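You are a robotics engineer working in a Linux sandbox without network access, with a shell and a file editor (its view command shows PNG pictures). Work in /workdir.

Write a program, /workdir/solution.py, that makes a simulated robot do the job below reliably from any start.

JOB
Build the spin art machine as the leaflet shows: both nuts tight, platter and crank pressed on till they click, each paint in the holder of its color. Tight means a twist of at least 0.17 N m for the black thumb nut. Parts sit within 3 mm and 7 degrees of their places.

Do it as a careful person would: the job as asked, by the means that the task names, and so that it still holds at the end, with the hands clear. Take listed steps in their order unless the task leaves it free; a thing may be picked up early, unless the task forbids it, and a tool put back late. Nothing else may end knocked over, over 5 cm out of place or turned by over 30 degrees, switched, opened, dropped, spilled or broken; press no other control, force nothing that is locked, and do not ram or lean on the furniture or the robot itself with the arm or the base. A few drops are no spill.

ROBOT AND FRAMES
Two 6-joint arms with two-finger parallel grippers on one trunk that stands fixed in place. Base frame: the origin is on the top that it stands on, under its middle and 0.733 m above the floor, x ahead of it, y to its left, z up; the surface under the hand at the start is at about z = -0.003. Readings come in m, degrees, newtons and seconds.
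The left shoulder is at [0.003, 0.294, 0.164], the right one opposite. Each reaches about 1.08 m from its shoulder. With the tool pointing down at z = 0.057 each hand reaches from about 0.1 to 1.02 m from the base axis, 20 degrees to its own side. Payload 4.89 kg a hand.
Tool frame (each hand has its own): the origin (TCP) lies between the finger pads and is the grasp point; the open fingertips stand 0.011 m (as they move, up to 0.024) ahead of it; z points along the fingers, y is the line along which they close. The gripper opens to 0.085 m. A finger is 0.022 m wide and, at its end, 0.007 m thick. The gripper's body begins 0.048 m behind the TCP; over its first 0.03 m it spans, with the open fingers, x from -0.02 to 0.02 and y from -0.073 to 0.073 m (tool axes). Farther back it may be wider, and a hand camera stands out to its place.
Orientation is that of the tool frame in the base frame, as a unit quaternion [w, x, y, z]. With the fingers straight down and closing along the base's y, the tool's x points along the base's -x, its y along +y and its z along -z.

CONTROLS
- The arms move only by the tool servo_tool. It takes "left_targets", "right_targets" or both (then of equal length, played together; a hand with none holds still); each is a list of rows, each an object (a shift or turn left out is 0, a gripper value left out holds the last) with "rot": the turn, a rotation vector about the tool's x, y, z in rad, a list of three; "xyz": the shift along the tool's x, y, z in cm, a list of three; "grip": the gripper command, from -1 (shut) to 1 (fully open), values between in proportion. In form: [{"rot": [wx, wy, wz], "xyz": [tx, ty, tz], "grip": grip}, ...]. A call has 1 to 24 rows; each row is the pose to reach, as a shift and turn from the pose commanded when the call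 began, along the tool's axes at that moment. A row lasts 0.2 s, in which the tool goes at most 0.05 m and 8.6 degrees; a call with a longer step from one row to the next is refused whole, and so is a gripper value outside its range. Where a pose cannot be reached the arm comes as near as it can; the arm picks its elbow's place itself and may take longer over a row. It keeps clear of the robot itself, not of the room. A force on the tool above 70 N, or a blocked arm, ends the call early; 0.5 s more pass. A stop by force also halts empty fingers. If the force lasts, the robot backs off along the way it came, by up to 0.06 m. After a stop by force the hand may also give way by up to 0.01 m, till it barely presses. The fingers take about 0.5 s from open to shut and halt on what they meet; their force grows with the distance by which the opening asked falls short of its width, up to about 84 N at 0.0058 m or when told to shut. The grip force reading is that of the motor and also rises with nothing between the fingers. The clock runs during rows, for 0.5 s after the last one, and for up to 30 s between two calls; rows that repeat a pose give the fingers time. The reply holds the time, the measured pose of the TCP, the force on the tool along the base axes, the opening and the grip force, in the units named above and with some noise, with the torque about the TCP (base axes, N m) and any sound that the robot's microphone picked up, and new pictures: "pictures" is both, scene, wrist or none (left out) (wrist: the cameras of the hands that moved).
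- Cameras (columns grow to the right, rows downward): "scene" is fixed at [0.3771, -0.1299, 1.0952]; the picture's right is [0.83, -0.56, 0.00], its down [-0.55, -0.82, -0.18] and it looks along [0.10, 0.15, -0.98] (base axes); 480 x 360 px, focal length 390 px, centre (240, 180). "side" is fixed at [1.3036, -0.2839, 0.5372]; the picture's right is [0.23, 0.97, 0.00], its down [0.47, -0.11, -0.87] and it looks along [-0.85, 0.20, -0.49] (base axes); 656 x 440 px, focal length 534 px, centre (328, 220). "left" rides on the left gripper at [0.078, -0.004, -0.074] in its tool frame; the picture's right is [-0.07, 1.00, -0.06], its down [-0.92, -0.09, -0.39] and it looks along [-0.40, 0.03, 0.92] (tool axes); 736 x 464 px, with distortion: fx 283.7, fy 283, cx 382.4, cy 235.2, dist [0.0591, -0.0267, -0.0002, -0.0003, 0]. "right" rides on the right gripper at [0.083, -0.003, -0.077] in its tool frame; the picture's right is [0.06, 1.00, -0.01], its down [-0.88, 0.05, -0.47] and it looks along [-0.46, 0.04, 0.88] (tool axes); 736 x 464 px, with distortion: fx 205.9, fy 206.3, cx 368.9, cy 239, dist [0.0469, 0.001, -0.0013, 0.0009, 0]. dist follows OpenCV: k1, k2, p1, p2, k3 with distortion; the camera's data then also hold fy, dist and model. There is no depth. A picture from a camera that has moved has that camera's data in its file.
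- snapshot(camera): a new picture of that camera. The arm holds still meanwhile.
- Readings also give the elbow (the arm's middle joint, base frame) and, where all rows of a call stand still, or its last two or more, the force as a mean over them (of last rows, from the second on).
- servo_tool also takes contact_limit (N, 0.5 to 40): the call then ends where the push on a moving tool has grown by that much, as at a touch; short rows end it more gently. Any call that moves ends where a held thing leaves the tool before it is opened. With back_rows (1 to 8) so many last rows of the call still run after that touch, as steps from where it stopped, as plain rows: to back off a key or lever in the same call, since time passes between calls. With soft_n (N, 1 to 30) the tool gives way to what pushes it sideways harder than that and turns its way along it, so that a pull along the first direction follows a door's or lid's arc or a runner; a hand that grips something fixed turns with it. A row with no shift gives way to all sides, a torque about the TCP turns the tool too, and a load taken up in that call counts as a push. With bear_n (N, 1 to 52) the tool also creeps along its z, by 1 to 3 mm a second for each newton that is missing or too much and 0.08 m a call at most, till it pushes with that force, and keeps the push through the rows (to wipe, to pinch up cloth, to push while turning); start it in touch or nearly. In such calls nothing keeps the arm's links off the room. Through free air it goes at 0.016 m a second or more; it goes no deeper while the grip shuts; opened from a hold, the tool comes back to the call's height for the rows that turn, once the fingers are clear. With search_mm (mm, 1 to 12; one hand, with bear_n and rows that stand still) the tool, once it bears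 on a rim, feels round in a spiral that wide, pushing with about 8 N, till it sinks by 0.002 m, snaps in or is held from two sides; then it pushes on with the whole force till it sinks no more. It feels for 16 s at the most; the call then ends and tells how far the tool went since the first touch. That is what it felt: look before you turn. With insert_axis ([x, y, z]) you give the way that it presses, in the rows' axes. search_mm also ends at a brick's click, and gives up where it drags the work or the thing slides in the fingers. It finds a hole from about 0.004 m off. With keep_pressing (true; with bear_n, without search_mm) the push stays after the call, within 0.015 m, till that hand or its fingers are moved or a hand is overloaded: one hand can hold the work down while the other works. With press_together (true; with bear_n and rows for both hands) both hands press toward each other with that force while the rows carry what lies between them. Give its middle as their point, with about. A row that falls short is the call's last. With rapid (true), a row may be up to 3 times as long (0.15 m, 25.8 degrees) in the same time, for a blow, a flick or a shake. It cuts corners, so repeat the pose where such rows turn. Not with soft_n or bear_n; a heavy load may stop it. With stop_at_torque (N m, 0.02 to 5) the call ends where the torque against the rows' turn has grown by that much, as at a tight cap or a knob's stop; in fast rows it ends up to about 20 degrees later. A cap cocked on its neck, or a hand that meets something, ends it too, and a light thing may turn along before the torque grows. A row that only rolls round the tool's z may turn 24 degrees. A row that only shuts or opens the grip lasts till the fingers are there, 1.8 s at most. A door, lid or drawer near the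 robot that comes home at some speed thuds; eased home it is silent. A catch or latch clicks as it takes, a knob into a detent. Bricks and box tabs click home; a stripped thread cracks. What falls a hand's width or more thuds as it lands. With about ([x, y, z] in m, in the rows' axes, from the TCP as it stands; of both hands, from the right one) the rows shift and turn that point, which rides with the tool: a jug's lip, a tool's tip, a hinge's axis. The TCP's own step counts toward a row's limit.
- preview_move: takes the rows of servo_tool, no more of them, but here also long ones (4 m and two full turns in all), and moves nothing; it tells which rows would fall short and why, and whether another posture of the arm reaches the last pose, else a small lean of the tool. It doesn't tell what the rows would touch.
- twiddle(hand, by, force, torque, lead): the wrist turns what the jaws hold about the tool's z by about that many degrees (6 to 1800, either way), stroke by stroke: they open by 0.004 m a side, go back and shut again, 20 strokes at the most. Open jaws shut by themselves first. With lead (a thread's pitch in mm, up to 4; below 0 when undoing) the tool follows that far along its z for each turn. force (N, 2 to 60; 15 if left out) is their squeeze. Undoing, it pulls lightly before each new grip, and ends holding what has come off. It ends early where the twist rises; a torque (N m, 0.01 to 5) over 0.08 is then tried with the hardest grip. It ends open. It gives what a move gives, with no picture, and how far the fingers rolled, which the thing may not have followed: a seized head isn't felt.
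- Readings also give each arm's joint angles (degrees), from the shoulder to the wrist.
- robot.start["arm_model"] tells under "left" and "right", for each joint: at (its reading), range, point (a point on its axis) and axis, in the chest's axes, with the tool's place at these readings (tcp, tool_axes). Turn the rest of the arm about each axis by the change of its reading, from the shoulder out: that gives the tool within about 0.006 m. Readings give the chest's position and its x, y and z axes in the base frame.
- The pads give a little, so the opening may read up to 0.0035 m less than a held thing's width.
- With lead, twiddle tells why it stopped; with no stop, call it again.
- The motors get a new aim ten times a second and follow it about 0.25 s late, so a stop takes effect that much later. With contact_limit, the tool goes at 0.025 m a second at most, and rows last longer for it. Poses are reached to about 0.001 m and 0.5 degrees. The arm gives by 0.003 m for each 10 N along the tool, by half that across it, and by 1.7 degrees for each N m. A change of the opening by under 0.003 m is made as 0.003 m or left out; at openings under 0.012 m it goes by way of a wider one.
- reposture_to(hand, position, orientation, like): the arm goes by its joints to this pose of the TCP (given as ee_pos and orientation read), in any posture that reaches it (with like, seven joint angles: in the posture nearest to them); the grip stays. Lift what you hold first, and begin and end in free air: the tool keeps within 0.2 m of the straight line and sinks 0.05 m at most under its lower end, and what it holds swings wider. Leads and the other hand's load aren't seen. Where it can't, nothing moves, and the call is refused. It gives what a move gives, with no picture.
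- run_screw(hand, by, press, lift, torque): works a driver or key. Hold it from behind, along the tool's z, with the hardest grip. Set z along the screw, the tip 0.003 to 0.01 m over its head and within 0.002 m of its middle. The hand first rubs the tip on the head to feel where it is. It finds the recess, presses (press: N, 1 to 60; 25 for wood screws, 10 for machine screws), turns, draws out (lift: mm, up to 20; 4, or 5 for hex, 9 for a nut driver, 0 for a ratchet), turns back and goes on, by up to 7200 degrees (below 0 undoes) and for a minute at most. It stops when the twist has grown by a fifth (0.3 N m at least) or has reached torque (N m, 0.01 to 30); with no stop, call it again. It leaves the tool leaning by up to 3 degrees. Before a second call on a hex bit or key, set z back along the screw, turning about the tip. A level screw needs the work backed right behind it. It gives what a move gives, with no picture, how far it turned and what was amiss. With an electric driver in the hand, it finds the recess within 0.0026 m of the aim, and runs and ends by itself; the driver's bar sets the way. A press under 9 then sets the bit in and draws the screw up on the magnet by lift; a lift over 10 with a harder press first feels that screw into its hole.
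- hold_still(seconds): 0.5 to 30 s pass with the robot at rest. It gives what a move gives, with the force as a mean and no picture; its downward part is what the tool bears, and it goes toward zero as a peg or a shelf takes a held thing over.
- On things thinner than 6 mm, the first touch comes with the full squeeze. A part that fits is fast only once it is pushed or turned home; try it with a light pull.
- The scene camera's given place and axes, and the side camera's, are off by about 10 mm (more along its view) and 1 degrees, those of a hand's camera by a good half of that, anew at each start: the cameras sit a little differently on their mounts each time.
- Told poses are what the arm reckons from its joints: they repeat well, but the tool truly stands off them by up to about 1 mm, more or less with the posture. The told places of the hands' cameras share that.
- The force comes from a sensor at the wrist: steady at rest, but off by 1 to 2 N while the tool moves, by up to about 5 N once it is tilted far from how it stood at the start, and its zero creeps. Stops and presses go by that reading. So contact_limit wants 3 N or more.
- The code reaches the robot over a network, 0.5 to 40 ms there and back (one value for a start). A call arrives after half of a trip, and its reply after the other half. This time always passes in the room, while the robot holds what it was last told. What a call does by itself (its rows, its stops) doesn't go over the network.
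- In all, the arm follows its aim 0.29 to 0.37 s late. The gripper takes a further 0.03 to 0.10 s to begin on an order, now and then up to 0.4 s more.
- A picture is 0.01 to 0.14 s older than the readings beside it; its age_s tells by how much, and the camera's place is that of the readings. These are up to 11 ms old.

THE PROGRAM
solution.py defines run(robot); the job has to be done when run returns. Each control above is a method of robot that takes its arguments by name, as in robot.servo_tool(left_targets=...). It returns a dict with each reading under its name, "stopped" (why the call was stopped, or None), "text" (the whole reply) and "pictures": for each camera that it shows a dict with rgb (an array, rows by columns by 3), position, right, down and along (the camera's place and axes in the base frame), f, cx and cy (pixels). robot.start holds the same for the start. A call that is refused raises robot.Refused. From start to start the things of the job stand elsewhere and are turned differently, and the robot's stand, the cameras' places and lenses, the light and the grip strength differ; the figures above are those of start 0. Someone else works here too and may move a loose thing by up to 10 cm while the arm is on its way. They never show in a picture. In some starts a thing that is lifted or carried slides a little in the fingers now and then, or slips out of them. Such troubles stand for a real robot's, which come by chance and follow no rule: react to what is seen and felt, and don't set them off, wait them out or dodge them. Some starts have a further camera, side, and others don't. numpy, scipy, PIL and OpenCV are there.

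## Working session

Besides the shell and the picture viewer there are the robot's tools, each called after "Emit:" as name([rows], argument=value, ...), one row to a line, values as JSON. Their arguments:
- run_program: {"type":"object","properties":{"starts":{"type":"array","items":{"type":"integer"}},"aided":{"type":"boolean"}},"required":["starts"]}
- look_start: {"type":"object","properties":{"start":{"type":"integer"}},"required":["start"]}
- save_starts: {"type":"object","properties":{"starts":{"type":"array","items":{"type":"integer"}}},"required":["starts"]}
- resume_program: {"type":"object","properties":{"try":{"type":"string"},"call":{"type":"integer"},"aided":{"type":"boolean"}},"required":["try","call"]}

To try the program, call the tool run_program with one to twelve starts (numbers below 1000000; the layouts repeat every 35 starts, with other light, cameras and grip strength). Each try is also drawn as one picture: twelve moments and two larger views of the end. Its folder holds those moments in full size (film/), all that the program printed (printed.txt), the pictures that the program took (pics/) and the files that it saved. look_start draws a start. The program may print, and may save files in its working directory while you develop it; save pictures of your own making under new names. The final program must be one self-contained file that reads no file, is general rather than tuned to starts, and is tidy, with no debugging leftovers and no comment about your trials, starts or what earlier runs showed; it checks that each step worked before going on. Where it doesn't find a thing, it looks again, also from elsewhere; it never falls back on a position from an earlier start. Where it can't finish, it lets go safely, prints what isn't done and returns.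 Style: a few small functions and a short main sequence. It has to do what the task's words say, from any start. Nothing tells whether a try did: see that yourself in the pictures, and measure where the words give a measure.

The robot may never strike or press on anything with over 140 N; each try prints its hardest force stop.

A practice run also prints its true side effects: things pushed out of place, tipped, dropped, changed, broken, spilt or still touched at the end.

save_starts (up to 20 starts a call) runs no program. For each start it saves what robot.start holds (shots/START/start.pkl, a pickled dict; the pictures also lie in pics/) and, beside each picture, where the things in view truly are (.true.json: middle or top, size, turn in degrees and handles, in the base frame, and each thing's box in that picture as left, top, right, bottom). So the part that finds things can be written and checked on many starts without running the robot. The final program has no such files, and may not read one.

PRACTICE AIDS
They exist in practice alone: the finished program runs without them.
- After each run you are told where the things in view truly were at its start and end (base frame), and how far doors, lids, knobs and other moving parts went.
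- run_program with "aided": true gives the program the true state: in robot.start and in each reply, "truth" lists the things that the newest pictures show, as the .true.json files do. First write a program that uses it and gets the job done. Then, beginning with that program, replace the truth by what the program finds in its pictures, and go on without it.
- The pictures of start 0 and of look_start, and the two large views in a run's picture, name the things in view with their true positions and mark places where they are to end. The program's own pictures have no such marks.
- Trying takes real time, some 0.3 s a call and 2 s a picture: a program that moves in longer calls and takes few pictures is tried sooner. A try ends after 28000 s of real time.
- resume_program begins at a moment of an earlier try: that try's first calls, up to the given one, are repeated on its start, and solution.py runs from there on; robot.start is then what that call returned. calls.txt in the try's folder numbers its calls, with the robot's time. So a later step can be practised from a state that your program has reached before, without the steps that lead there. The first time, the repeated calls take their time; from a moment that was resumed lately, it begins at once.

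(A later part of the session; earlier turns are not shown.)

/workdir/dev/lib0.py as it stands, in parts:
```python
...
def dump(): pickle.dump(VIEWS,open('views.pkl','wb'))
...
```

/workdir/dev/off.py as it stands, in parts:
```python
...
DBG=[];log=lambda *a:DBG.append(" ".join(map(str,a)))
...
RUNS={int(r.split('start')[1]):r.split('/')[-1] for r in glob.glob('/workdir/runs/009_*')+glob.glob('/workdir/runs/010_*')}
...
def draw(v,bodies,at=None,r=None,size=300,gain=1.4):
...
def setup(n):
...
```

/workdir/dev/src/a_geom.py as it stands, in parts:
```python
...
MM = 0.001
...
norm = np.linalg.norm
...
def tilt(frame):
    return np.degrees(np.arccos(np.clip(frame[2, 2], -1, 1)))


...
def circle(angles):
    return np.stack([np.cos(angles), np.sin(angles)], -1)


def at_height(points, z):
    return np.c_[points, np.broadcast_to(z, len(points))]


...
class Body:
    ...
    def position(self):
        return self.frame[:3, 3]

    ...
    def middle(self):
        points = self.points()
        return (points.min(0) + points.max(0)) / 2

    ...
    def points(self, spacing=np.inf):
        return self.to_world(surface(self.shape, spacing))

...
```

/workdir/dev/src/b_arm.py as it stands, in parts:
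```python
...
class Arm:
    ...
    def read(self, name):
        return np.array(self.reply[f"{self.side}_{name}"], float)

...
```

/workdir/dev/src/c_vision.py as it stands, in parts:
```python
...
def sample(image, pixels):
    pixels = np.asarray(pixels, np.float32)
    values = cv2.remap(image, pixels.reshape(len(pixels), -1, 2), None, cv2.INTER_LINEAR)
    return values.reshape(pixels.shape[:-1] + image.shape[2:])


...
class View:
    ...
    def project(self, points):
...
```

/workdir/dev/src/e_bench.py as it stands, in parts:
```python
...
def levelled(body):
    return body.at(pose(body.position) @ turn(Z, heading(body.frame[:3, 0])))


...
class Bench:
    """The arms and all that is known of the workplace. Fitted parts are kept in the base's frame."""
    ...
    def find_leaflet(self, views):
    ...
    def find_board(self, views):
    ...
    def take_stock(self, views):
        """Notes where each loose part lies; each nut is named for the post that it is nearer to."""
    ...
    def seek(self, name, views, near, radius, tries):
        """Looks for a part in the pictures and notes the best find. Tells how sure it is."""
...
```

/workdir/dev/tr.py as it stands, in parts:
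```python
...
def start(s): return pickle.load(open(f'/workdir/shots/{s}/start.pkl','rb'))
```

```bash
cd /workdir/dev; cat src/d_parts.py; cat src/e_bench.py
```

```text
# ---------------------------------------------------------------- the kit and the workplace, in mm

P = Prism
PIN_X, POST_X, HOLDER_X, HOLDER_Y, PLATE, BRIDGE_TOP = 54.8, 137.6, (-100.3, -55.2, -10.0), -72.2, 15.7, 42.0
BASE = (P(2, -PLATE, 0, y=-20, hx=155.5, hy=71.7),
        *[P(11.9, 0, 0, x=x) for x in (-PIN_X, 0, PIN_X)],
        *[P(3, 0, height, x=x) for x, height in ((-PIN_X, 25), (0, 39), (PIN_X, 25))],
        *[P(16, 0, 14, x=x, y=HOLDER_Y, bore=12.3) for x in HOLDER_X],
        *[P(r, z0, z1, x=x) for x in (-POST_X, POST_X) for r, z0, z1 in ((10, 0, 32), (3, 32, 55))])
BRIDGE = (P(0.5, 0, 10, hx=152, hy=18.7), *[P(9.1, 10, 10, x=x) for x in (-PIN_X, PIN_X)],
          *[P(2.9, 10, 10, x=x) for x in (-POST_X, 0, POST_X)])
PURPLE = P(17.8, 0, 9, teeth=10), P(8.8, 9, 51.5), P(3.2, 51.5, 60, coloured=False)
GREEN = P(42, 0, 8.3, teeth=26), P(18, 8.3, 18.4, teeth=10), P(8, 18.4, 30.5, bore=2.9)
ORANGE = P(42, 9.5, 17.7, teeth=26), P(11, 0, 9.5), P(8.7, 17.7, 51.5), P(3.2, 51.5, 60, coloured=False)
GUARD = P(52.2, 0, 28.8, bore=48.6), P(48.8, 0, 2.3, bore=9.6)
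PLATTER = P(39.4, 0, 4.2), P(7.6, 4.2, 25.3)
DROPPER = P(11.9, 0, 38.4), P(7.3, 42.5, 50.4, coloured=False), P(2.1, 50.4, 60, coloured=False)
NUT = P(12.3, 4.8, 15.6, bore=2.9), P(7.7, 0, 4.8, bore=3.1)
CRANK = P(8.8, 0, 13.3), P(7.6, 0, 33.3, x=33), P(0.3, 0, 7.8, x=16.5, hx=16.5, hy=5.5)

BOARD = (P(0, -12, 0, hx=430, hy=170),)
MAT = (P(0, -1, 0, hx=425, hy=165),)
TABLE = (P(0, -300, -12, hx=3000, hy=3000),)
LEAFLET = (P(0, -2, 0, y=150, hx=210, hy=150),)
LEAFLET_LEAN = shift(y=-0.094) @ turn(X, 62)
LEAFLET_PROP = (P(0, 0, 200, y=30, hx=175, hy=30),)
TRUNK = P(40, 0, 1200), P(60, 0, 110)


@dataclass(frozen=True)
class Grip:
    """A place for the fingers: their lowest point, the width between them and the step between closing directions."""
    z: float
    width: float
    x: float = 0.0
    aside: float = 0.0
    step: int = 15


@dataclass(frozen=True)
class Part:
    """A part and its seat on the base. It first meets its pin at the height entry, and fits at these turns."""
    shape: tuple
    colour: Colour
    grips: tuple
    seat: tuple
    entry: float
    turns: range = range(0, 360, 15)
    stands_off: float = 0.0
    soft: bool = False


RED, BLACK = Colour(0, 18, (0.4, 0.65)), Colour(0, 360, (0.5, 0.3), (0.85, 0.5))
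YELLOW, BLUE = Colour(45, 16, (0.55, 0.8), (0.4, 0.8)), Colour(226, 22, (0.3, 0.55))
PARTS = {
    "bridge": Part(BRIDGE, Colour(22, 16, (0.25, 0.5)), (Grip(2, 38.4, step=180),), (0, 0, 32), 60, range(0, 360, 180)),
    "splash guard": Part(GUARD, Colour(191, 24, (0.35, 0.6)), (Grip(10, 4, aside=50.2),), (PIN_X, 0, BRIDGE_TOP), 60),
    "green gear": Part(GREEN, Colour(135, 36, (0.2, 0.4)), (Grip(20, 16),), (0, 0, 0), 40),
    "purple gear": Part(PURPLE, Colour(268, 28, (0.25, 0.45)), (Grip(28, 17.6),), (PIN_X, 0, 0), 27),
    "platter": Part(PLATTER, Colour(0, 360, (0.24, 0.13), (1.35, 1.7)), (Grip(6, 15.4),), (PIN_X, 0, 52), 60,
                    stands_off=1.5),
    "crank": Part(CRANK, RED, (Grip(2.5, 17.6, step=180), Grip(10, 15.4, x=33), Grip(15, 15.4, x=33)),
                  (-PIN_X, 0, 52), 60, range(1), stands_off=1.5),
    "orange gear": Part(ORANGE, Colour(27, 14, (0.3, 0.8), (0.5, 1.0)), (Grip(28, 17.6),), (-PIN_X, 0, 0), 27),
    **{f"{name} paint": Part(DROPPER, colour, (Grip(18, 23.8),), (x, HOLDER_Y, 0), 15, soft=True)
       for name, colour, x in zip(("red", "yellow", "blue"), (RED, YELLOW, BLUE), HOLDER_X)},
    **{f"{name} nut": Part(NUT, BLACK, (Grip(4, 24.8),), (x, 0, BRIDGE_TOP), 55, stands_off=7)
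       for name, x in (("first", -POST_X), ("second", POST_X))},
}
# ---------------------------------------------------------------- the bench

CALIBRATING = (0.02, 0.02, 0.01, 0.002, 0.002, 0.1, 0.04, 0.008, 0.008, 0.012, 0.015, 0.015, 0.015)
LEANS = [-Z] + [-(turn(Z, way) @ turn(Y, by))[:3, 2] for by in (14, 27, 40) for way in range(0, 360, 30)]
ALL_ROUND = -135, -45, 45, 135
SURE, LIKELY = 0.5, 0.36


def coolness(view):
    return np.log((view.image[..., 2] + 8) / (view.image[..., 0] + 8))


def paleness(view):
    return np.log(view.image[..., 1] + 8) - coolness(view) / 2


def levelled(body):
    return body.at(pose(body.position) @ turn(Z, heading(body.frame[:3, 0])))


def fit_base(base, far, near, slack):
    """Fits the plate's outline, then tells its ends apart by what stands on it."""
    plate = replace(base, shape=BASE[:1])
    for views in far or near, far + near:
        plate = fit(plate, views, (12, 10, 8, 6, 4, 3), slack)
    ways = [replace(plate, shape=BASE[1:], frame=turned_about(plate.frame, turn(Z, by), plate.middle))
            for by in (0, 180)]
    base = replace(max(ways, key=lambda way: support(way, near)), shape=BASE)
    return levelled(fit(base, far + near, (6, 5, 4, 3, 2, 2), slack))


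class Bench:
    """The arms and all that is known of the workplace. Fitted parts are kept in the base's frame."""

    def __init__(self, robot):
        self.arms = [Arm(robot, side) for side in ("left", "right")]
        self.base = Body("base", BASE, shift(z=0.022), 0.96 * MM, 0.0015)
        self.board = Body("work board", BOARD, shift(z=0.008), margin=0.0015)
        self.leaflet = Body("leaflet", LEAFLET, LEAFLET_LEAN, margin=0.018)
        self.loose, self.fitted, self.false_leads = {}, {}, []
        self.random = np.random.default_rng(0)

    def machine(self):
        return [self.base] + [body.at(self.base.frame @ body.frame) for body in self.fitted.values()]

    def things(self, but=None):
        return self.machine() + [self.leaflet] + [body for body in self.loose.values() if body.name != but]

    def obstacles(self, arm):
        prop = Body("leaflet's prop", LEAFLET_PROP, self.leaflet.frame @ inverse(LEAFLET_LEAN), margin=0.01)
        room = [self.board, replace(self.board, shape=TABLE), prop, Body("trunk", TRUNK, margin=0.02)]
        return room + self.things() + [hand_model(other.rest, WIDE) for other in self.arms if other is not arm]

    def park(self, arm):
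        if norm(arm.tool[:3, 3] - arm.rest[:3, 3]) > 0.02:
            arm.travel(arm.rest, self.obstacles(arm))

    def go(self, arm, goal, gap=None):
        for other in self.arms:
            if other is not arm:
                self.park(other)
        arm.travel(goal, self.obstacles(arm), gap)

    def inspect(self, point, distance, arms=None, rolls=(-110, 0, 110), pointing=-Z):
        """Pictures of a point from all round, by whichever free arm gets there best."""
        choices = [(10 * norm(point[:2] - arm.hub[:2]) + 10 * norm(lean - pointing), (arm, lean))
                   for arm in arms or self.arms for lean in LEANS]
        c, (arm, lean) = cheapest(choices, lambda choice: max(choice[0].crowding(
            choice[0].rolled(point - distance * choice[1], choice[1], roll), self.obstacles(choice[0]), WIDE, 0.01)
            for roll in np.linspace(rolls[0], rolls[-1], 5)))
        log('inspect', point.round(3), arm.side, 'cost %.0f' % c, lean.round(2))  #D
        rolls, views = sorted(rolls, reverse=bool(arm.roll(arm.tool) > 0)), []
        self.go(arm, arm.rolled(point - distance * lean, lean, np.clip(arm.roll(arm.tool), min(rolls), max(rolls))),
                None if arm.load else WIDE)
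        for roll in rolls:
            arm.spin(roll)
            views.append(arm.look())
        return views

    def look_from_above(self):
        """First pictures, from above anything that may stand on the table."""
        views = []
        for arm in sorted(self.arms, key=lambda a: -a.sign * a.tool[1, 3]):
            arm.move(shift(z=0.42 - arm.tool[2, 3]) @ arm.tool, WIDE)
            arm.move(arm.rolled(np.array([0.36, -arm.sign * 0.18, 0.42]) + self.random.normal(0, 0.005, 3), -Z, 0))
        for arm, roll in itertools.product(self.arms, ALL_ROUND):
            arm.spin(roll + self.random.uniform(-15, 15))
            views.append(arm.look())
        return views

    def find_leaflet(self, views):
        behind = -self.base.frame[:3, 1] * np.sign(self.base.frame[:3, 1] @ self.base.position)
        self.leaflet = scan(views, coolness, self.leaflet.at(shift(z=self.base.position[2] - 0.027) @ LEAFLET_LEAN),
                            self.base.position + 0.27 * behind, heading(behind) - 90 + np.arange(-30, 31, 2))
        for arm in self.arms:
            rests = [(-out / 5, arm.rolled(arm.hub + apply(turn(Z, -arm.sign * out), (0.27, arm.sign * 0.134, 0.39)),
                                           -Z, 0)) for out in range(-25, 26, 5)]
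            arm.rest = cheapest(rests, lambda rest: 5 * arm.crowding(rest, self.obstacles(arm)))[1]

    def calibrate(self, arm, far):
        """Finds the camera's true mount, and the base's pose and size, from shifted and tilted views of the base."""
        out = unit((self.base.position - arm.hub) * (1, 1, 0))
        near = [view for x in (-80, 80) for view in self.inspect(self.base.point(x, -20), 0.17, [arm])]
        for way in -75, 75:
            near += self.inspect(self.base.point(y=-20), 0.16, [arm], (-55, 55), apply(turn(Z, way), 0.5 * out) - Z)
        base = fit_base(self.base, [view for view in far if view.arm is arm], near, CALIBRATING)
        log('calibrated', arm.side, (arm.mount * 1e3).round(), base.point(y=-20).round(4), '%.4f' % (base.scale * 1e3), '%.2f' % support(base, near))  #D
        if support(base, near) < LIKELY:
            arm.mount = np.zeros(6)
            raise Trouble(f"the {arm.side} camera does not make out the base")
        self.base = base
        return near

    def find_board(self, views):
        level = shift(z=self.base.point(z=-PLATE)[2])
        mat = scan(views, coolness, replace(self.board, shape=MAT, frame=level), self.base.position, range(0, 180, 2))
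        mat = fit(mat, views, (8, 6, 4, 2), (0.02, 0.02, 0, 0, 0, 0.1), self.things())
        self.board = replace(mat, shape=BOARD)
        points = mat.to_world(self.random.uniform(-1, 1, (400, 3)) * (400, 150, 0))
        for arm in self.arms:
            pixels = [(view, view.project(points)) for view in views if view.arm is arm]
            arm.grey = np.median(np.concatenate([sample(view.image, at)[sample(view.uncovered(self.things()), at) > 0.9]
                                                 for view, at in pixels]), 0)

    def look_over_ends(self, middle):
        ends = sorted((middle + along * self.base.frame[:3, 0] for along in (-0.3, 0.3)), key=lambda end: end[1])
        return [view for arm, end in zip(self.arms[::-1], ends) for view in self.inspect(end, 0.3, [arm], ALL_ROUND)]

    def get_to_know(self):
        """Finds the base, the leaflet, the board and the parts, and calibrates both cameras."""
        views = self.look_from_above()
        self.base = scan(views, paleness, self.base.at(shift(z=self.base.position[2])), 0.5 * X, range(0, 180, 2))
        self.find_leaflet(views)
        views += [view for arm in self.arms for view in self.calibrate(arm, views)]
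        views += self.look_over_ends(self.base.point(y=-20) + 0.04 * unit(self.base.position))
        for view in views:
            view.mask_hand()
        self.find_leaflet(views)
        self.find_board(views)
        log('board', self.board.position.round(4), heading(self.board.frame[:3, 0]).round(1), 'leaflet', (self.leaflet.frame @ inverse(LEAFLET_LEAN))[:2, 3].round(3), heading(self.leaflet.frame[:3, 0]).round())  #D
        self.take_stock(views)

    def take_stock(self, views):
        """Notes where each loose part lies; each nut is named for the post that it is nearer to."""
        self.loose = {}
        for name in PARTS:
            if name not in self.fitted:
                self.seek(name, views, self.board.position, 0.6, 0)
        nuts = [name for name in self.loose if "nut" in name]
        for name, nut in zip(nuts, sorted((self.loose[n] for n in nuts), key=lambda n: self.base.to_model(n.middle)[0])):
            self.loose[name] = replace(nut, name=name)

    def seek(self, name, views, near, radius, tries):
        """Looks for a part in the pictures and notes the best find. Tells how sure it is."""
        part, others, best = PARTS[name], self.things(but=name), (0.0, None)
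        body, level = Body(name, part.shape, scale=self.base.scale), self.board.position[2]
        allowed = (norm(GROUND - near[:2], axis=-1) < radius)
        allowed &= self.board.distance(np.dstack([GROUND, np.full(allowed.shape, level)])) < 0.2
        for lead in [spot for whose, spot in self.false_leads if whose == name and not tries]:
            allowed &= norm(GROUND - lead[:2], axis=-1) > 0.02
        covers = [replace(b, shape=BASE[1:]) if b is self.base else b for b in others]
        tints, weights = [part.colour(view) for view in views], [view.uncovered(covers) for view in views]
        size = min(0.09, np.ptp(body.points(), axis=0).mean())
        for spot in patches(views, tints, weights, level + 0.01, size, allowed)[:4]:
            seeing = [view for view, weight in zip(views, weights) if sample(weight, view.project([spot])) > 0.9]
            seeing = sorted(seeing, key=lambda view: norm((view.eye - spot) * (1, 1, 0.5)))[:3] or views[:3]
            best = top([best, self.recognise(body, spot, seeing, covers, tries)])[0]
            log('  seek', name, spot[:2].round(3), '%.2f' % best[0], best[1] and (best[1].middle.round(4), round(tilt(best[1].frame))))  #D
            if best[0] > SURE:
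                break
        if best[0] > (LIKELY if tries else 0.15):
            self.loose[name] = best[1]
        return best[0]

    def recognise(self, body, spot, views, others, tries):
        colour, level = PARTS[body.name].colour, self.board.position[2]
        others = [other for other in others if other.distance(spot) < 0.15]
        if body.shape is BRIDGE:
            body = fit(scan(views, colour, body.at(shift(z=level)), spot, range(0, 180, 3), 0), views,
                       (10, 8, 6, 4, 3, 2), others=others)
            body = fit(levelled(body), views, (2, 2), LEVEL, others) if tilt(body.frame) < 2 else body
            return rating(body, views, [colour(view) for view in views], others), body
        heights = np.arange(0, 0.08, 0.005) if self.base.distance(spot) < 0.005 else np.array([-0.012, -0.006, 0])
        return Finder(body, colour, spot, level + heights, views, others).best(tries)

    def locate(self, name):
        """Looks closely where the part was last seen, and over the whole table if it is not there."""
        for attempt in range(6):
            if name not in self.loose:
                middle = self.board.point(*self.random.uniform(-50, 50, 2))
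                self.take_stock(self.inspect(middle, 0.3, None, ALL_ROUND) + self.look_over_ends(middle))
            if name not in self.loose:
                self.false_leads = []
                continue
            last = self.loose[name]
            spot = np.r_[last.middle[:2], max(last.points()[:, 2].min(), self.board.position[2])]
            views = self.inspect(spot, 0.085 + 0.5 * np.ptp(last.points(), axis=0).max() + 0.01 * attempt)
            del self.loose[name]
            self.seek(name, views, spot, 0.15, 150 * (1 + attempt))
            if name not in self.loose:
                self.false_leads.append((name, spot))
            elif norm(self.loose[name].middle[:2] - spot[:2]) < 0.03:
                return self.loose[name]
        raise Trouble(f"the {name} is not to be found")

    def track_base(self, arm, view):
        """Follows the base, which slides easily, in a close picture; looks for it anew if it has gone far."""
        held = [arm.held] if arm.load else []
        base = fit(self.base, [view], (8, 5, 3, 2, 2), LEVEL, self.machine()[1:] + held)
        log('  base moved', ((base.position - self.base.position) / MM).round(1), '%.2f deg sup %.2f' % (angle_between(base.frame, self.base.frame), support(base, [view], self.machine()[1:] + held)))  #D
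        if support(base, [view], self.machine()[1:] + held) > LIKELY:
            self.base = base
            return True
        self.refind_base(arm)
        return False

    def refind_base(self, arm):
        views = self.inspect(self.base.point(y=-20), 0.28, [arm], ALL_ROUND)
        base = scan(views, paleness, self.base.at(shift(z=self.base.position[2])), self.base.position, range(0, 180, 2))
        self.base = fit_base(base, [], views, LEVEL)
```

```bash
cd /workdir/dev; cat off.py; cat t6.py; cat par.sh; cat show.py; cat vw.py; cat tr.py; ls ../runs | tail -30
```

```text
import glob,time,pickle,sys
from vw import load,grid
import tr
DBG=[];log=lambda *a:DBG.append(" ".join(map(str,a)))
for f in sorted(glob.glob('/workdir/dev/src/*.py')): exec(compile(open(f).read(),f,'exec'))
RUNS={int(r.split('start')[1]):r.split('/')[-1] for r in glob.glob('/workdir/runs/009_*')+glob.glob('/workdir/runs/010_*')}
def data(n):
    class R: start=tr.start(n)
    D,T=load(RUNS[n]);arms={s:Arm(R,s) for s in('left','right')};V=[]
    try:
        for s,m in pickle.load(open('/workdir/dev/cal/%d.pkl'%n,'rb'))['mount'].items(): arms[s].mount=m*USECAL
    except FileNotFoundError: pass
    for d in D:
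        if d['side']!='scene':
            v=View(d,arms[d['side']],d['tool'],d['gap']);v.tag=d['tag'];v.rgb=d['rgb'];v.tool=d['tool'];V.append(v)
    return V,T,arms
USECAL=1
def draw(v,bodies,at=None,r=None,size=300,gain=1.4):
    if at is None: k=1;o=np.zeros(2);sz=(736,464)
    else:
        r=r*v.focal[0]/norm(v.eye-at);k=size/2/r;o=size/2-k*v.project(np.array(at));sz=(size,size)
    im=cv2.warpAffine(np.clip(v.rgb*gain,0,255).astype('u1'),np.array([[k,0,o[0]],[0,k,o[1]]]),sz,flags=cv2.INTER_CUBIC)
    for b in bodies:
        W=b.to_world(b.edges(v.eye)[0]);W=W[~b.hides(W,v.eye)]
        for u in v.project(W)*k+o: cv2.circle(im,(int(u[0]*4),int(u[1]*4)),4,(255,0,255) if 'purple' not in b.name and 'red' not in b.name else (0,255,0),-1,shift=2)
    return im
def setup(n):
    V,T,arms=data(n);C=pickle.load(open('/workdir/dev/cal/%d.pkl'%n,'rb'));g=lambda k:[t for t in T if k in t['name']][0]
    base=Body('base',BASE,*C['base']['left']);z=base.point(z=-15.7)[2]
    board=Body('board',BOARD,pose([*g('board')['centre'][:2],z])@turn(Z,g('board')['yaw']))
    for a in arms.values():
        pts=board.to_world(at_height(np.random.RandomState(0).uniform(-1,1,(400,2))*(400,150),0))
        a.grey=np.median(np.concatenate([sample(v.image,v.project(pts))[sample(v.uncovered([base]),v.project(pts))>0.9] for v in V if v.arm is a and v.tag in('high','survey')]),0)
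    return V,T,arms,base,board,C
exec(open('off.py').read())
ims=[];close=len(sys.argv)>2 and sys.argv[2]=='close'
for n in (sorted(RUNS) if len(sys.argv)<4 else eval(sys.argv[3]))[int(sys.argv[1])::2]:
    V,T,arms,base,board,C=setup(n);g=lambda k:[t for t in T if k in t['name']][0]
    class R: start=tr.start(n)
    B=Bench(R);B.arms=list(arms.values());B.base=levelled(base);S=[v for v in V if v.tag in('high','cal','survey')]
    t0=time.time();B.find_leaflet(S);B.find_board(S);t1=time.time();DBG.clear()
    e=lambda p,F,k:'%s %s %.1f'%(k,((p[:2]-g(k)['centre'][:2])*1e3).round(),wrap(heading(F[:3,0])-g(k)['yaw'],180))
    rates={};seek=B.seek
    def sk(name,*a): rates[name]=seek(name,*a)
    B.seek=sk;B.take_stock(S);o=[]
    for name in PARTS:
        ts=[t for t in T if (name if 'nut' not in name else 'nut') in t['name']];b=B.loose.get(name)
        if b is None: o.append(name+' MISSING');continue
        t=min(ts,key=lambda t:norm(b.middle[:2]-t['centre'][:2]));d=norm(b.middle[:2]-t['centre'][:2])/MM
        if d>8 or abs(tilt(b.frame)-t['tilt'])>20 or rates[name]<.3: o.append('%s %.2f d%.0f t%.0f/%d'%(name,rates[name],d,tilt(b.frame),t['tilt']))
        vs=[v for v in V if v.tag==t['name']+' %.3f %.3f'%tuple(t['centre'][:2])]
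        if close and vs:
            del B.loose[name];sk(name,vs,np.array(t['centre']),.15,150);b=B.loose.get(name)
            if b is None: o.append('CLOSE %s MISSING %.2f'%(name,rates[name]));continue
            d=norm(b.middle[:2]-t['centre'][:2])/MM
            if d>(2 if name!='crank' and t['tilt']<2 else 8) or abs(tilt(b.frame)-t['tilt'])>3 or rates[name]<.45:
                o.append('CLOSE %s %.2f d%.0f t%.0f/%d'%(name,rates[name],d,tilt(b.frame),t['tilt']));ims+=[draw(v,[b],t['centre'],0.022 if 'nut' in name else 0.05,150,1.6) for v in vs]
    print(n,e(B.board.position,B.board.frame,'board'),e((B.leaflet.frame@inverse(LEAFLET_LEAN))[:3,3],B.leaflet.frame,'leaflet'),'%.0f+%.0fs'%(t1-t0,time.time()-t1),' | '.join(o),flush=True)
pickle.dump(ims,open('ims%s.pkl'%sys.argv[1],'wb'))
export OMP_NUM_THREADS=1 OPENBLAS_NUM_THREADS=1
f=$1; shift; python $f 0 "$@" > o0 2>&1 & python $f 1 "$@" > o1 2>&1; wait; cat o0 o1
from vw import *
import sys
grid(sum([pickle.load(open('ims%d.pkl'%i,'rb')) for i in(0,1)],[]),cols=int(sys.argv[1]))
import pickle,numpy as np,cv2
def load(run): return pickle.load(open(f'/workdir/runs/{run}/views.pkl','rb'))
def grid(ims,out='/workdir/dev/v.png',cols=3,gain=1.0):
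    h=max(i.shape[0] for i in ims);w=max(i.shape[1] for i in ims)
    M=np.zeros((h*((len(ims)+cols-1)//cols),w*min(cols,len(ims)),3),np.uint8)
    for k,i in enumerate(ims): M[h*(k//cols):h*(k//cols)+i.shape[0],w*(k%cols):w*(k%cols)+i.shape[1]]=i
    cv2.imwrite(out,np.clip(M[...,::-1]*gain,0,255).astype(np.uint8))
def proj(v,X):
    R=np.array([v['right'],v['down'],v['along']]);K=np.array([[v['f'],0,v['cx']],[0,v.get('fy',v['f']),v['cy']],[0,0,1]])
    return cv2.projectPoints((np.atleast_2d(X)-v['position'])@R.T,np.zeros(3),np.zeros(3),K,np.array(v.get('dist',np.zeros(5)),float))[0][:,0]
def crop(v,X,r,size=400):
    u=proj(v,X)[0];k=size/(2*r)
    return cv2.warpAffine(v['rgb'],np.array([[k,0,size/2-k*u[0]],[0,k,size/2-k*u[1]]]),(size,size),flags=cv2.INTER_CUBIC)
import json,glob,pickle,numpy as np
def truth(s):
    out={}
    for f in sorted(glob.glob(f'/workdir/shots/{s}/pics/*.true.json')):
        for t in json.load(open(f))['things']:
            out[(t['name'],tuple(t['centre']))]=t
    return list(out.values())
def start(s): return pickle.load(open(f'/workdir/shots/{s}/start.pkl','rb'))
003_start4
004_start4
005_start4
006_start4
007_start4
008_start4
009_start1
009_start3
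009_start30
009_start32
010_start10
010_start12
010_start13
010_start19
010_start2
010_start21
010_start23
010_start28
010_start31
010_start34
010_start8
010_start9
```

View /workdir/dev/v.png

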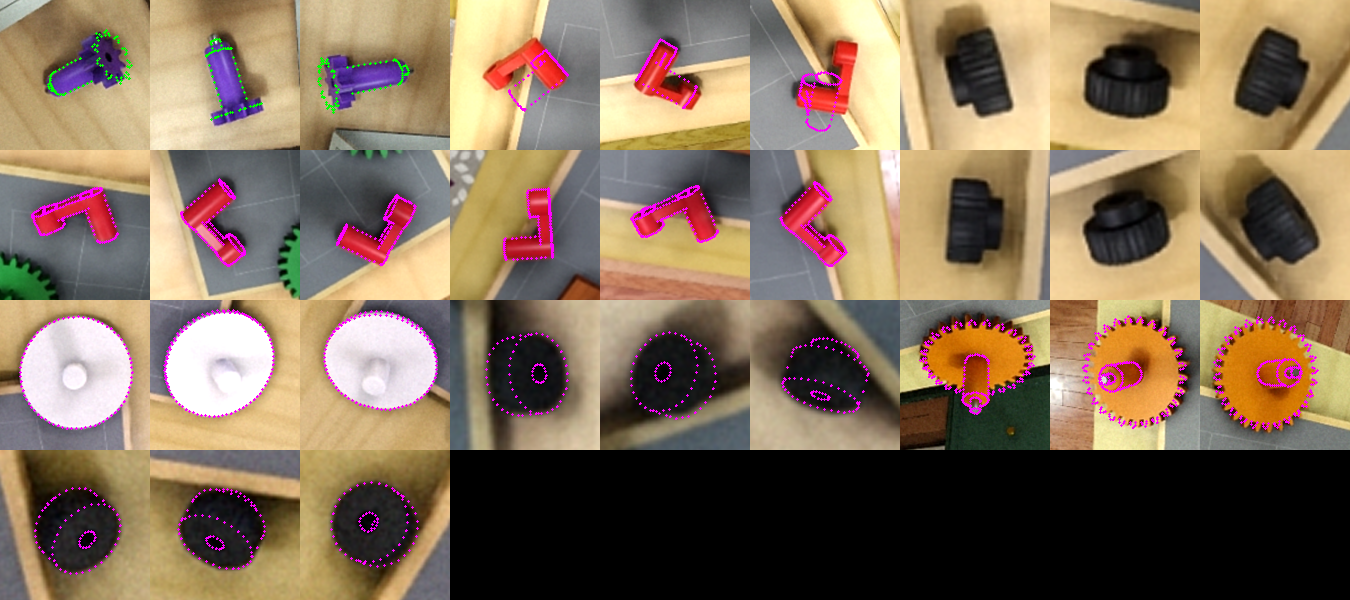

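View /workdir/start0/pics/000_side.png

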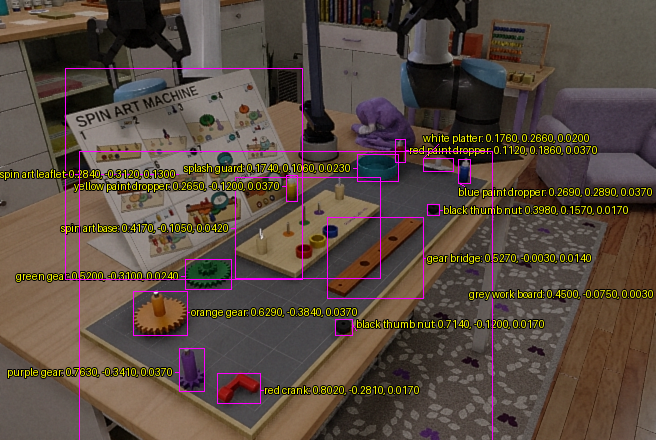

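```bash
cd /workdir/dev; cat > t7.py <<'E'
exec(open('off.py').read())
ims=[]
for n in eval(sys.argv[2])[int(sys.argv[1])::2]:
    V,T,arms,base,board,C=setup(n);g=lambda k:[t for t in T if k in t['name']][0]
    class R: start=tr.start(n)
    B=Bench(R);B.arms=list(arms.values());B.base=levelled(base);S=[v for v in V if v.tag in('high','cal','survey')]
    B.find_leaflet(S);B.find_board(S);DBG.clear()
    rec=B.recognise
    def rc(body,spot,views,*a):
        r=rec(body,spot,views,*a)
        if 'nut' in body.name:
            d=min(norm(r[1].middle[:2]-t['centre'][:2]) for t in T if 'nut' in t['name'])
            print(n,body.name,a[-1],'%.2f d%.0f t%.0f low %.1f'%(r[0],d/MM,tilt(r[1].frame),(r[1].points()[:,2].min()-B.board.position[2])/MM))
            if d>.01 and r[0]>.25: ims.extend(draw(v,[r[1]],r[1].middle,0.03,150,1.6) for v in views)
        return r
    B.recognise=rc;B.take_stock(S)
    for t in T:
        if 'nut' in t['name']:
            vs=[v for v in V if v.tag==t['name']+' %.3f %.3f'%tuple(t['centre'][:2])]
            if vs:
                for k in list(B.loose):
                    if 'nut' in k: del B.loose[k]
                B.seek('first nut',vs,np.array(t['centre']),.15,150)
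pickle.dump(ims,open('ims%s.pkl'%sys.argv[1],'wb'))
E
bash par.sh t7.py "[1,8,19,23,9,32]"; python show.py 9
```

```text
1 first nut 0 0.31 d227 t87 low -8.7
1 first nut 0 0.62 d1 t0 low -0.4
1 second nut 0 0.31 d227 t87 low -8.7
1 second nut 0 0.18 d198 t89 low -11.1
1 second nut 0 0.14 d383 t9 low -11.3
1 second nut 0 0.10 d222 t0 low -6.0
1 first nut 150 0.59 d1 t0 low -0.3
1 first nut 150 0.15 d44 t68 low -9.8
1 first nut 150 0.16 d39 t91 low -10.6
1 first nut 150 0.48 d0 t0 low 0.2
1 first nut 150 0.08 d138 t76 low -0.8
19 first nut 0 0.75 d1 t5 low -0.8
19 second nut 0 0.24 d7 t0 low -6.1
19 second nut 0 0.18 d167 t21 low -12.7
19 second nut 0 0.20 d181 t85 low -11.2
19 second nut 0 0.33 d363 t81 low -23.5
19 first nut 150 0.62 d0 t0 low -0.1
19 first nut 150 0.32 d2 t18 low -10.7
19 first nut 150 0.09 d101 t89 low -8.4
19 first nut 150 0.26 d121 t76 low 0.0
19 first nut 150 0.01 d99 t93 low -10.6
9 first nut 0 0.56 d5 t90 low -11.6
9 second nut 0 0.68 d1 t0 low -0.1
9 first nut 150 0.44 d0 t83 low -5.5
9 first nut 150 0.49 d130 t132 low 21.2
9 first nut 150 0.24 d107 t110 low -0.8
9 first nut 150 0.24 d115 t110 low -1.1
9 first nut 150 0.67 d1 t0 low 0.7
8 first nut 0 0.37 d93 t80 low -5.3
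8 first nut 0 0.62 d1 t0 low -5.5
8 second nut 0 0.37 d93 t80 low -5.3
8 second nut 0 0.16 d101 t77 low -12.4
8 second nut 0 0.34 d147 t96 low -8.5
8 second nut 0 0.34 d157 t96 low -16.6
8 first nut 150 0.67 d0 t0 low -12.3
8 first nut 150 0.27 d93 t100 low -10.6
8 first nut 150 0.26 d87 t99 low -8.7
8 first nut 150 0.58 d0 t3 low -0.6
23 first nut 0 0.72 d1 t0 low -0.1
23 second nut 0 0.39 d141 t78 low -1.4
23 second nut 0 0.35 d171 t82 low 8.4
23 second nut 0 0.31 d370 t27 low -6.3
23 second nut 0 0.07 d347 t90 low -11.5
23 first nut 150 0.67 d1 t0 low -0.4
23 first nut 150 0.63 d1 t0 low -12.4
32 first nut 0 0.61 d1 t0 low -0.1
32 second nut 0 0.58 d4 t88 low -13.6
32 first nut 150 0.63 d0 t0 low -0.0
32 first nut 150 0.32 d3 t66 low -13.4
32 first nut 150 0.50 d74 t87 low 0.2
32 first nut 150 0.09 d145 t42 low -8.3
32 first nut 150 0.01 d106 t55 low -8.2
```

View /workdir/dev/v.png

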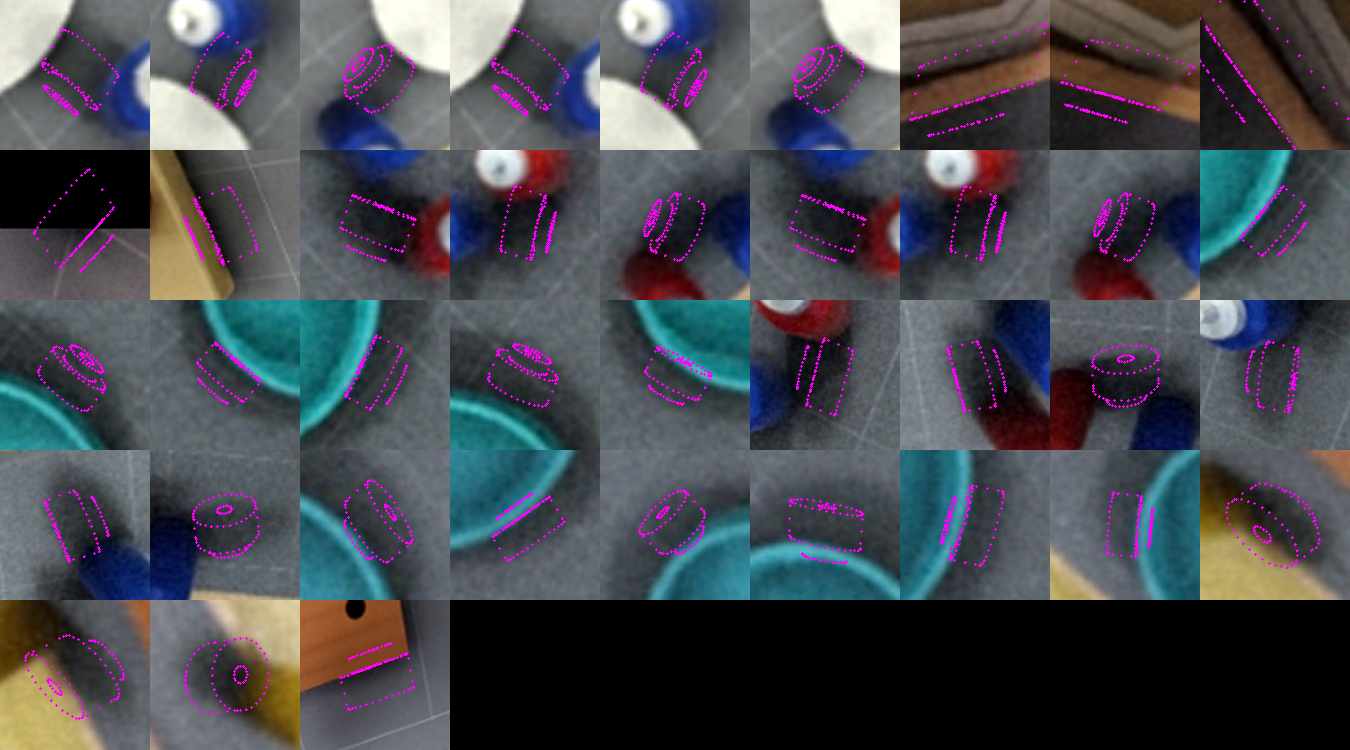

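```bash
cd /workdir/dev; cat > t8.py <<'E'
exec(open('off.py').read())
for n in sorted(RUNS)[int(sys.argv[1])::2]:
    V,T,arms,base,board,C=setup(n)
    for t in T:
        if 'nut' in t['name']:
            c=np.array(t['centre']);o=[]
            for vs in [v for v in V if v.tag==t['name']+' %.3f %.3f'%tuple(t['centre'][:2])],[v for v in V if v.tag in('high','cal','survey')]:
                Q=[]
                for v in vs:
                    p=v.project(c+at_height(circle(np.arange(8)*.785)*.006,0.003))
                    if sample(v.clear,p).min()<1: continue
                    h,s,b=cv2.split(cv2.cvtColor((v.image/v.arm.grey*(0.94,.97,1.04)).astype('f4'),cv2.COLOR_RGB2HSV))
                    ring=v.project(c+at_height(circle(np.arange(16)*.39)*.03,-0.007))
                    Q.append((np.median(sample(s,p)),np.median(sample(b,p)),np.median(sample(b,ring))))
                if Q: o.append('n%d s %s b %s ring %.2f'%(len(Q),*(np.percentile(np.array(Q)[:,k],(10,50,90)).round(2) for k in(0,1)),np.median(np.array(Q)[:,2])))
            print(n,t['tilt'],' | '.join(o), [a.grey.round()[1] for a in arms.values()])
E
bash par.sh t8.py
```

```text
1 0 n3 s [0.09 0.09 0.1 ] b [0.44 0.51 0.6 ] ring 1.16 | n20 s [0.09 0.1  0.11] b [0.29 0.45 0.66] ring 1.13 [np.float32(84.0), np.float32(79.0)]
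1 0 n3 s [0.12 0.13 0.13] b [0.26 0.32 0.36] ring 0.92 | n15 s [0.08 0.12 0.18] b [0.23 0.29 0.45] ring 0.86 [np.float32(84.0), np.float32(79.0)]
3 0 n3 s [0.14 0.15 0.15] b [0.39 0.48 0.53] ring 1.47 | n19 s [0.08 0.11 0.15] b [0.36 0.46 0.53] ring 1.39 [np.float32(75.0), np.float32(82.0)]
3 0 n3 s [0.12 0.14 0.17] b [0.31 0.35 0.41] ring 1.17 | n13 s [0.1  0.12 0.2 ] b [0.23 0.27 0.42] ring 1.09 [np.float32(75.0), np.float32(82.0)]
9 90 n3 s [0.11 0.11 0.11] b [0.22 0.3  0.33] ring 1.61 | n20 s [0.11 0.14 0.27] b [0.09 0.16 0.26] ring 1.51 [np.float32(75.0), np.float32(84.0)]
9 0 n3 s [0.12 0.14 0.17] b [0.17 0.26 0.31] ring 0.96 | n16 s [0.09 0.12 0.15] b [0.23 0.3  0.47] ring 1.08 [np.float32(75.0), np.float32(84.0)]
12 0 n3 s [0.11 0.11 0.12] b [0.29 0.35 0.48] ring 1.05 | n18 s [0.1  0.12 0.14] b [0.31 0.42 0.62] ring 1.08 [np.float32(73.0), np.float32(77.0)]
12 90 n3 s [0.1  0.11 0.12] b [0.28 0.33 0.33] ring 1.69 | n21 s [0.11 0.13 0.2 ] b [0.12 0.22 0.31] ring 1.42 [np.float32(73.0), np.float32(77.0)]
19 0 n3 s [0.09 0.09 0.11] b [0.35 0.53 0.54] ring 1.22 | n15 s [0.09 0.12 0.13] b [0.41 0.6  0.73] ring 1.32 [np.float32(68.0), np.float32(67.0)]
19 90 n3 s [0.09 0.12 0.13] b [0.31 0.32 0.32] ring 1.46 | n15 s [0.11 0.15 0.28] b [0.19 0.27 0.36] ring 1.31 [np.float32(68.0), np.float32(67.0)]
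23 0 n3 s [0.1  0.1  0.12] b [0.4  0.51 0.63] ring 1.15 | n12 s [0.08 0.1  0.12] b [0.36 0.49 0.61] ring 1.25 [np.float32(76.0), np.float32(76.0)]
23 0 n3 s [0.13 0.14 0.15] b [0.34 0.37 0.43] ring 1.61 | n12 s [0.09 0.12 0.3 ] b [0.27 0.33 0.43] ring 1.48 [np.float32(76.0), np.float32(76.0)]
30 0 n3 s [0.11 0.15 0.15] b [0.34 0.39 0.72] ring 1.15 | n15 s [0.12 0.14 0.16] b [0.35 0.56 0.75] ring 1.27 [np.float32(76.0), np.float32(77.0)]
30 90 n8 s [0.12 0.16 0.21] b [0.14 0.2  0.24] ring 1.36 [np.float32(76.0), np.float32(77.0)]
32 0 n3 s [0.15 0.15 0.15] b [0.41 0.48 0.59] ring 1.15 | n19 s [0.11 0.12 0.14] b [0.46 0.62 0.71] ring 1.24 [np.float32(77.0), np.float32(79.0)]
32 90 n3 s [0.1  0.1  0.13] b [0.25 0.28 0.32] ring 1.71 | n21 s [0.1  0.12 0.15] b [0.16 0.24 0.36] ring 1.72 [np.float32(77.0), np.float32(79.0)]
2 0 n3 s [0.12 0.13 0.15] b [0.29 0.32 0.53] ring 1.10 | n23 s [0.08 0.1  0.15] b [0.26 0.35 0.67] ring 1.43 [np.float32(72.0), np.float32(60.0)]
2 0 n3 s [0.1  0.11 0.11] b [0.33 0.34 0.4 ] ring 1.22 | n14 s [0.08 0.09 0.18] b [0.28 0.35 0.49] ring 1.18 [np.float32(72.0), np.float32(60.0)]
8 0 n3 s [0.09 0.1  0.1 ] b [0.35 0.51 0.58] ring 1.94 | n23 s [0.08 0.09 0.15] b [0.32 0.46 0.62] ring 1.79 [np.float32(72.0), np.float32(69.0)]
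8 0 n3 s [0.12 0.14 0.17] b [0.27 0.29 0.44] ring 0.93 | n14 s [0.09 0.13 0.17] b [0.18 0.28 0.32] ring 0.91 [np.float32(72.0), np.float32(69.0)]
10 0 n3 s [0.19 0.19 0.19] b [0.38 0.46 0.49] ring 1.12 | n27 s [0.14 0.17 0.19] b [0.31 0.41 0.59] ring 1.18 [np.float32(75.0), np.float32(76.0)]
10 0 n3 s [0.16 0.16 0.17] b [0.32 0.35 0.38] ring 0.97 | n21 s [0.15 0.18 0.24] b [0.23 0.29 0.37] ring 0.89 [np.float32(75.0), np.float32(76.0)]
13 0 n3 s [0.12 0.13 0.14] b [0.43 0.46 0.58] ring 1.11 | n16 s [0.11 0.11 0.13] b [0.51 0.59 0.7 ] ring 1.23 [np.float32(78.0), np.float32(91.0)]
13 0 n3 s [0.09 0.11 0.14] b [0.32 0.35 0.39] ring 1.54 | n12 s [0.07 0.09 0.11] b [0.29 0.36 0.53] ring 1.24 [np.float32(78.0), np.float32(91.0)]
21 0 n3 s [0.13 0.13 0.14] b [0.36 0.4  0.6 ] ring 1.13 | n24 s [0.09 0.13 0.15] b [0.32 0.52 0.58] ring 1.21 [np.float32(78.0), np.float32(73.0)]
21 0 n3 s [0.14 0.16 0.18] b [0.27 0.27 0.44] ring 0.95 | n15 s [0.1  0.14 0.17] b [0.27 0.33 0.55] ring 1.03 [np.float32(78.0), np.float32(73.0)]
28 0 n3 s [0.12 0.12 0.12] b [0.4  0.47 0.49] ring 1.16 | n17 s [0.1  0.11 0.14] b [0.28 0.46 0.6 ] ring 1.23 [np.float32(78.0), np.float32(79.0)]
28 0 n3 s [0.11 0.12 0.15] b [0.3  0.34 0.37] ring 1.06 | n14 s [0.1  0.15 0.19] b [0.2  0.26 0.37] ring 1.00 [np.float32(78.0), np.float32(79.0)]
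31 0 n3 s [0.14 0.14 0.14] b [0.39 0.47 0.48] ring 1.14 | n25 s [0.09 0.11 0.13] b [0.42 0.6  0.74] ring 1.23 [np.float32(75.0), np.float32(68.0)]
31 46 n3 s [0.07 0.08 0.1 ] b [0.18 0.18 0.19] ring 1.54 | n23 s [0.09 0.13 0.27] b [0.12 0.17 0.85] ring 1.36 [np.float32(75.0), np.float32(68.0)]
34 0 n3 s [0.1  0.11 0.12] b [0.46 0.59 0.69] ring 1.26 | n15 s [0.1  0.11 0.12] b [0.45 0.58 0.75] ring 1.26 [np.float32(66.0), np.float32(74.0)]
34 31 n3 s [0.09 0.11 0.2 ] b [0.24 0.24 0.3 ] ring 1.55 | n12 s [0.12 0.15 0.25] b [0.18 0.21 0.25] ring 1.39 [np.float32(66.0), np.float32(74.0)]
```

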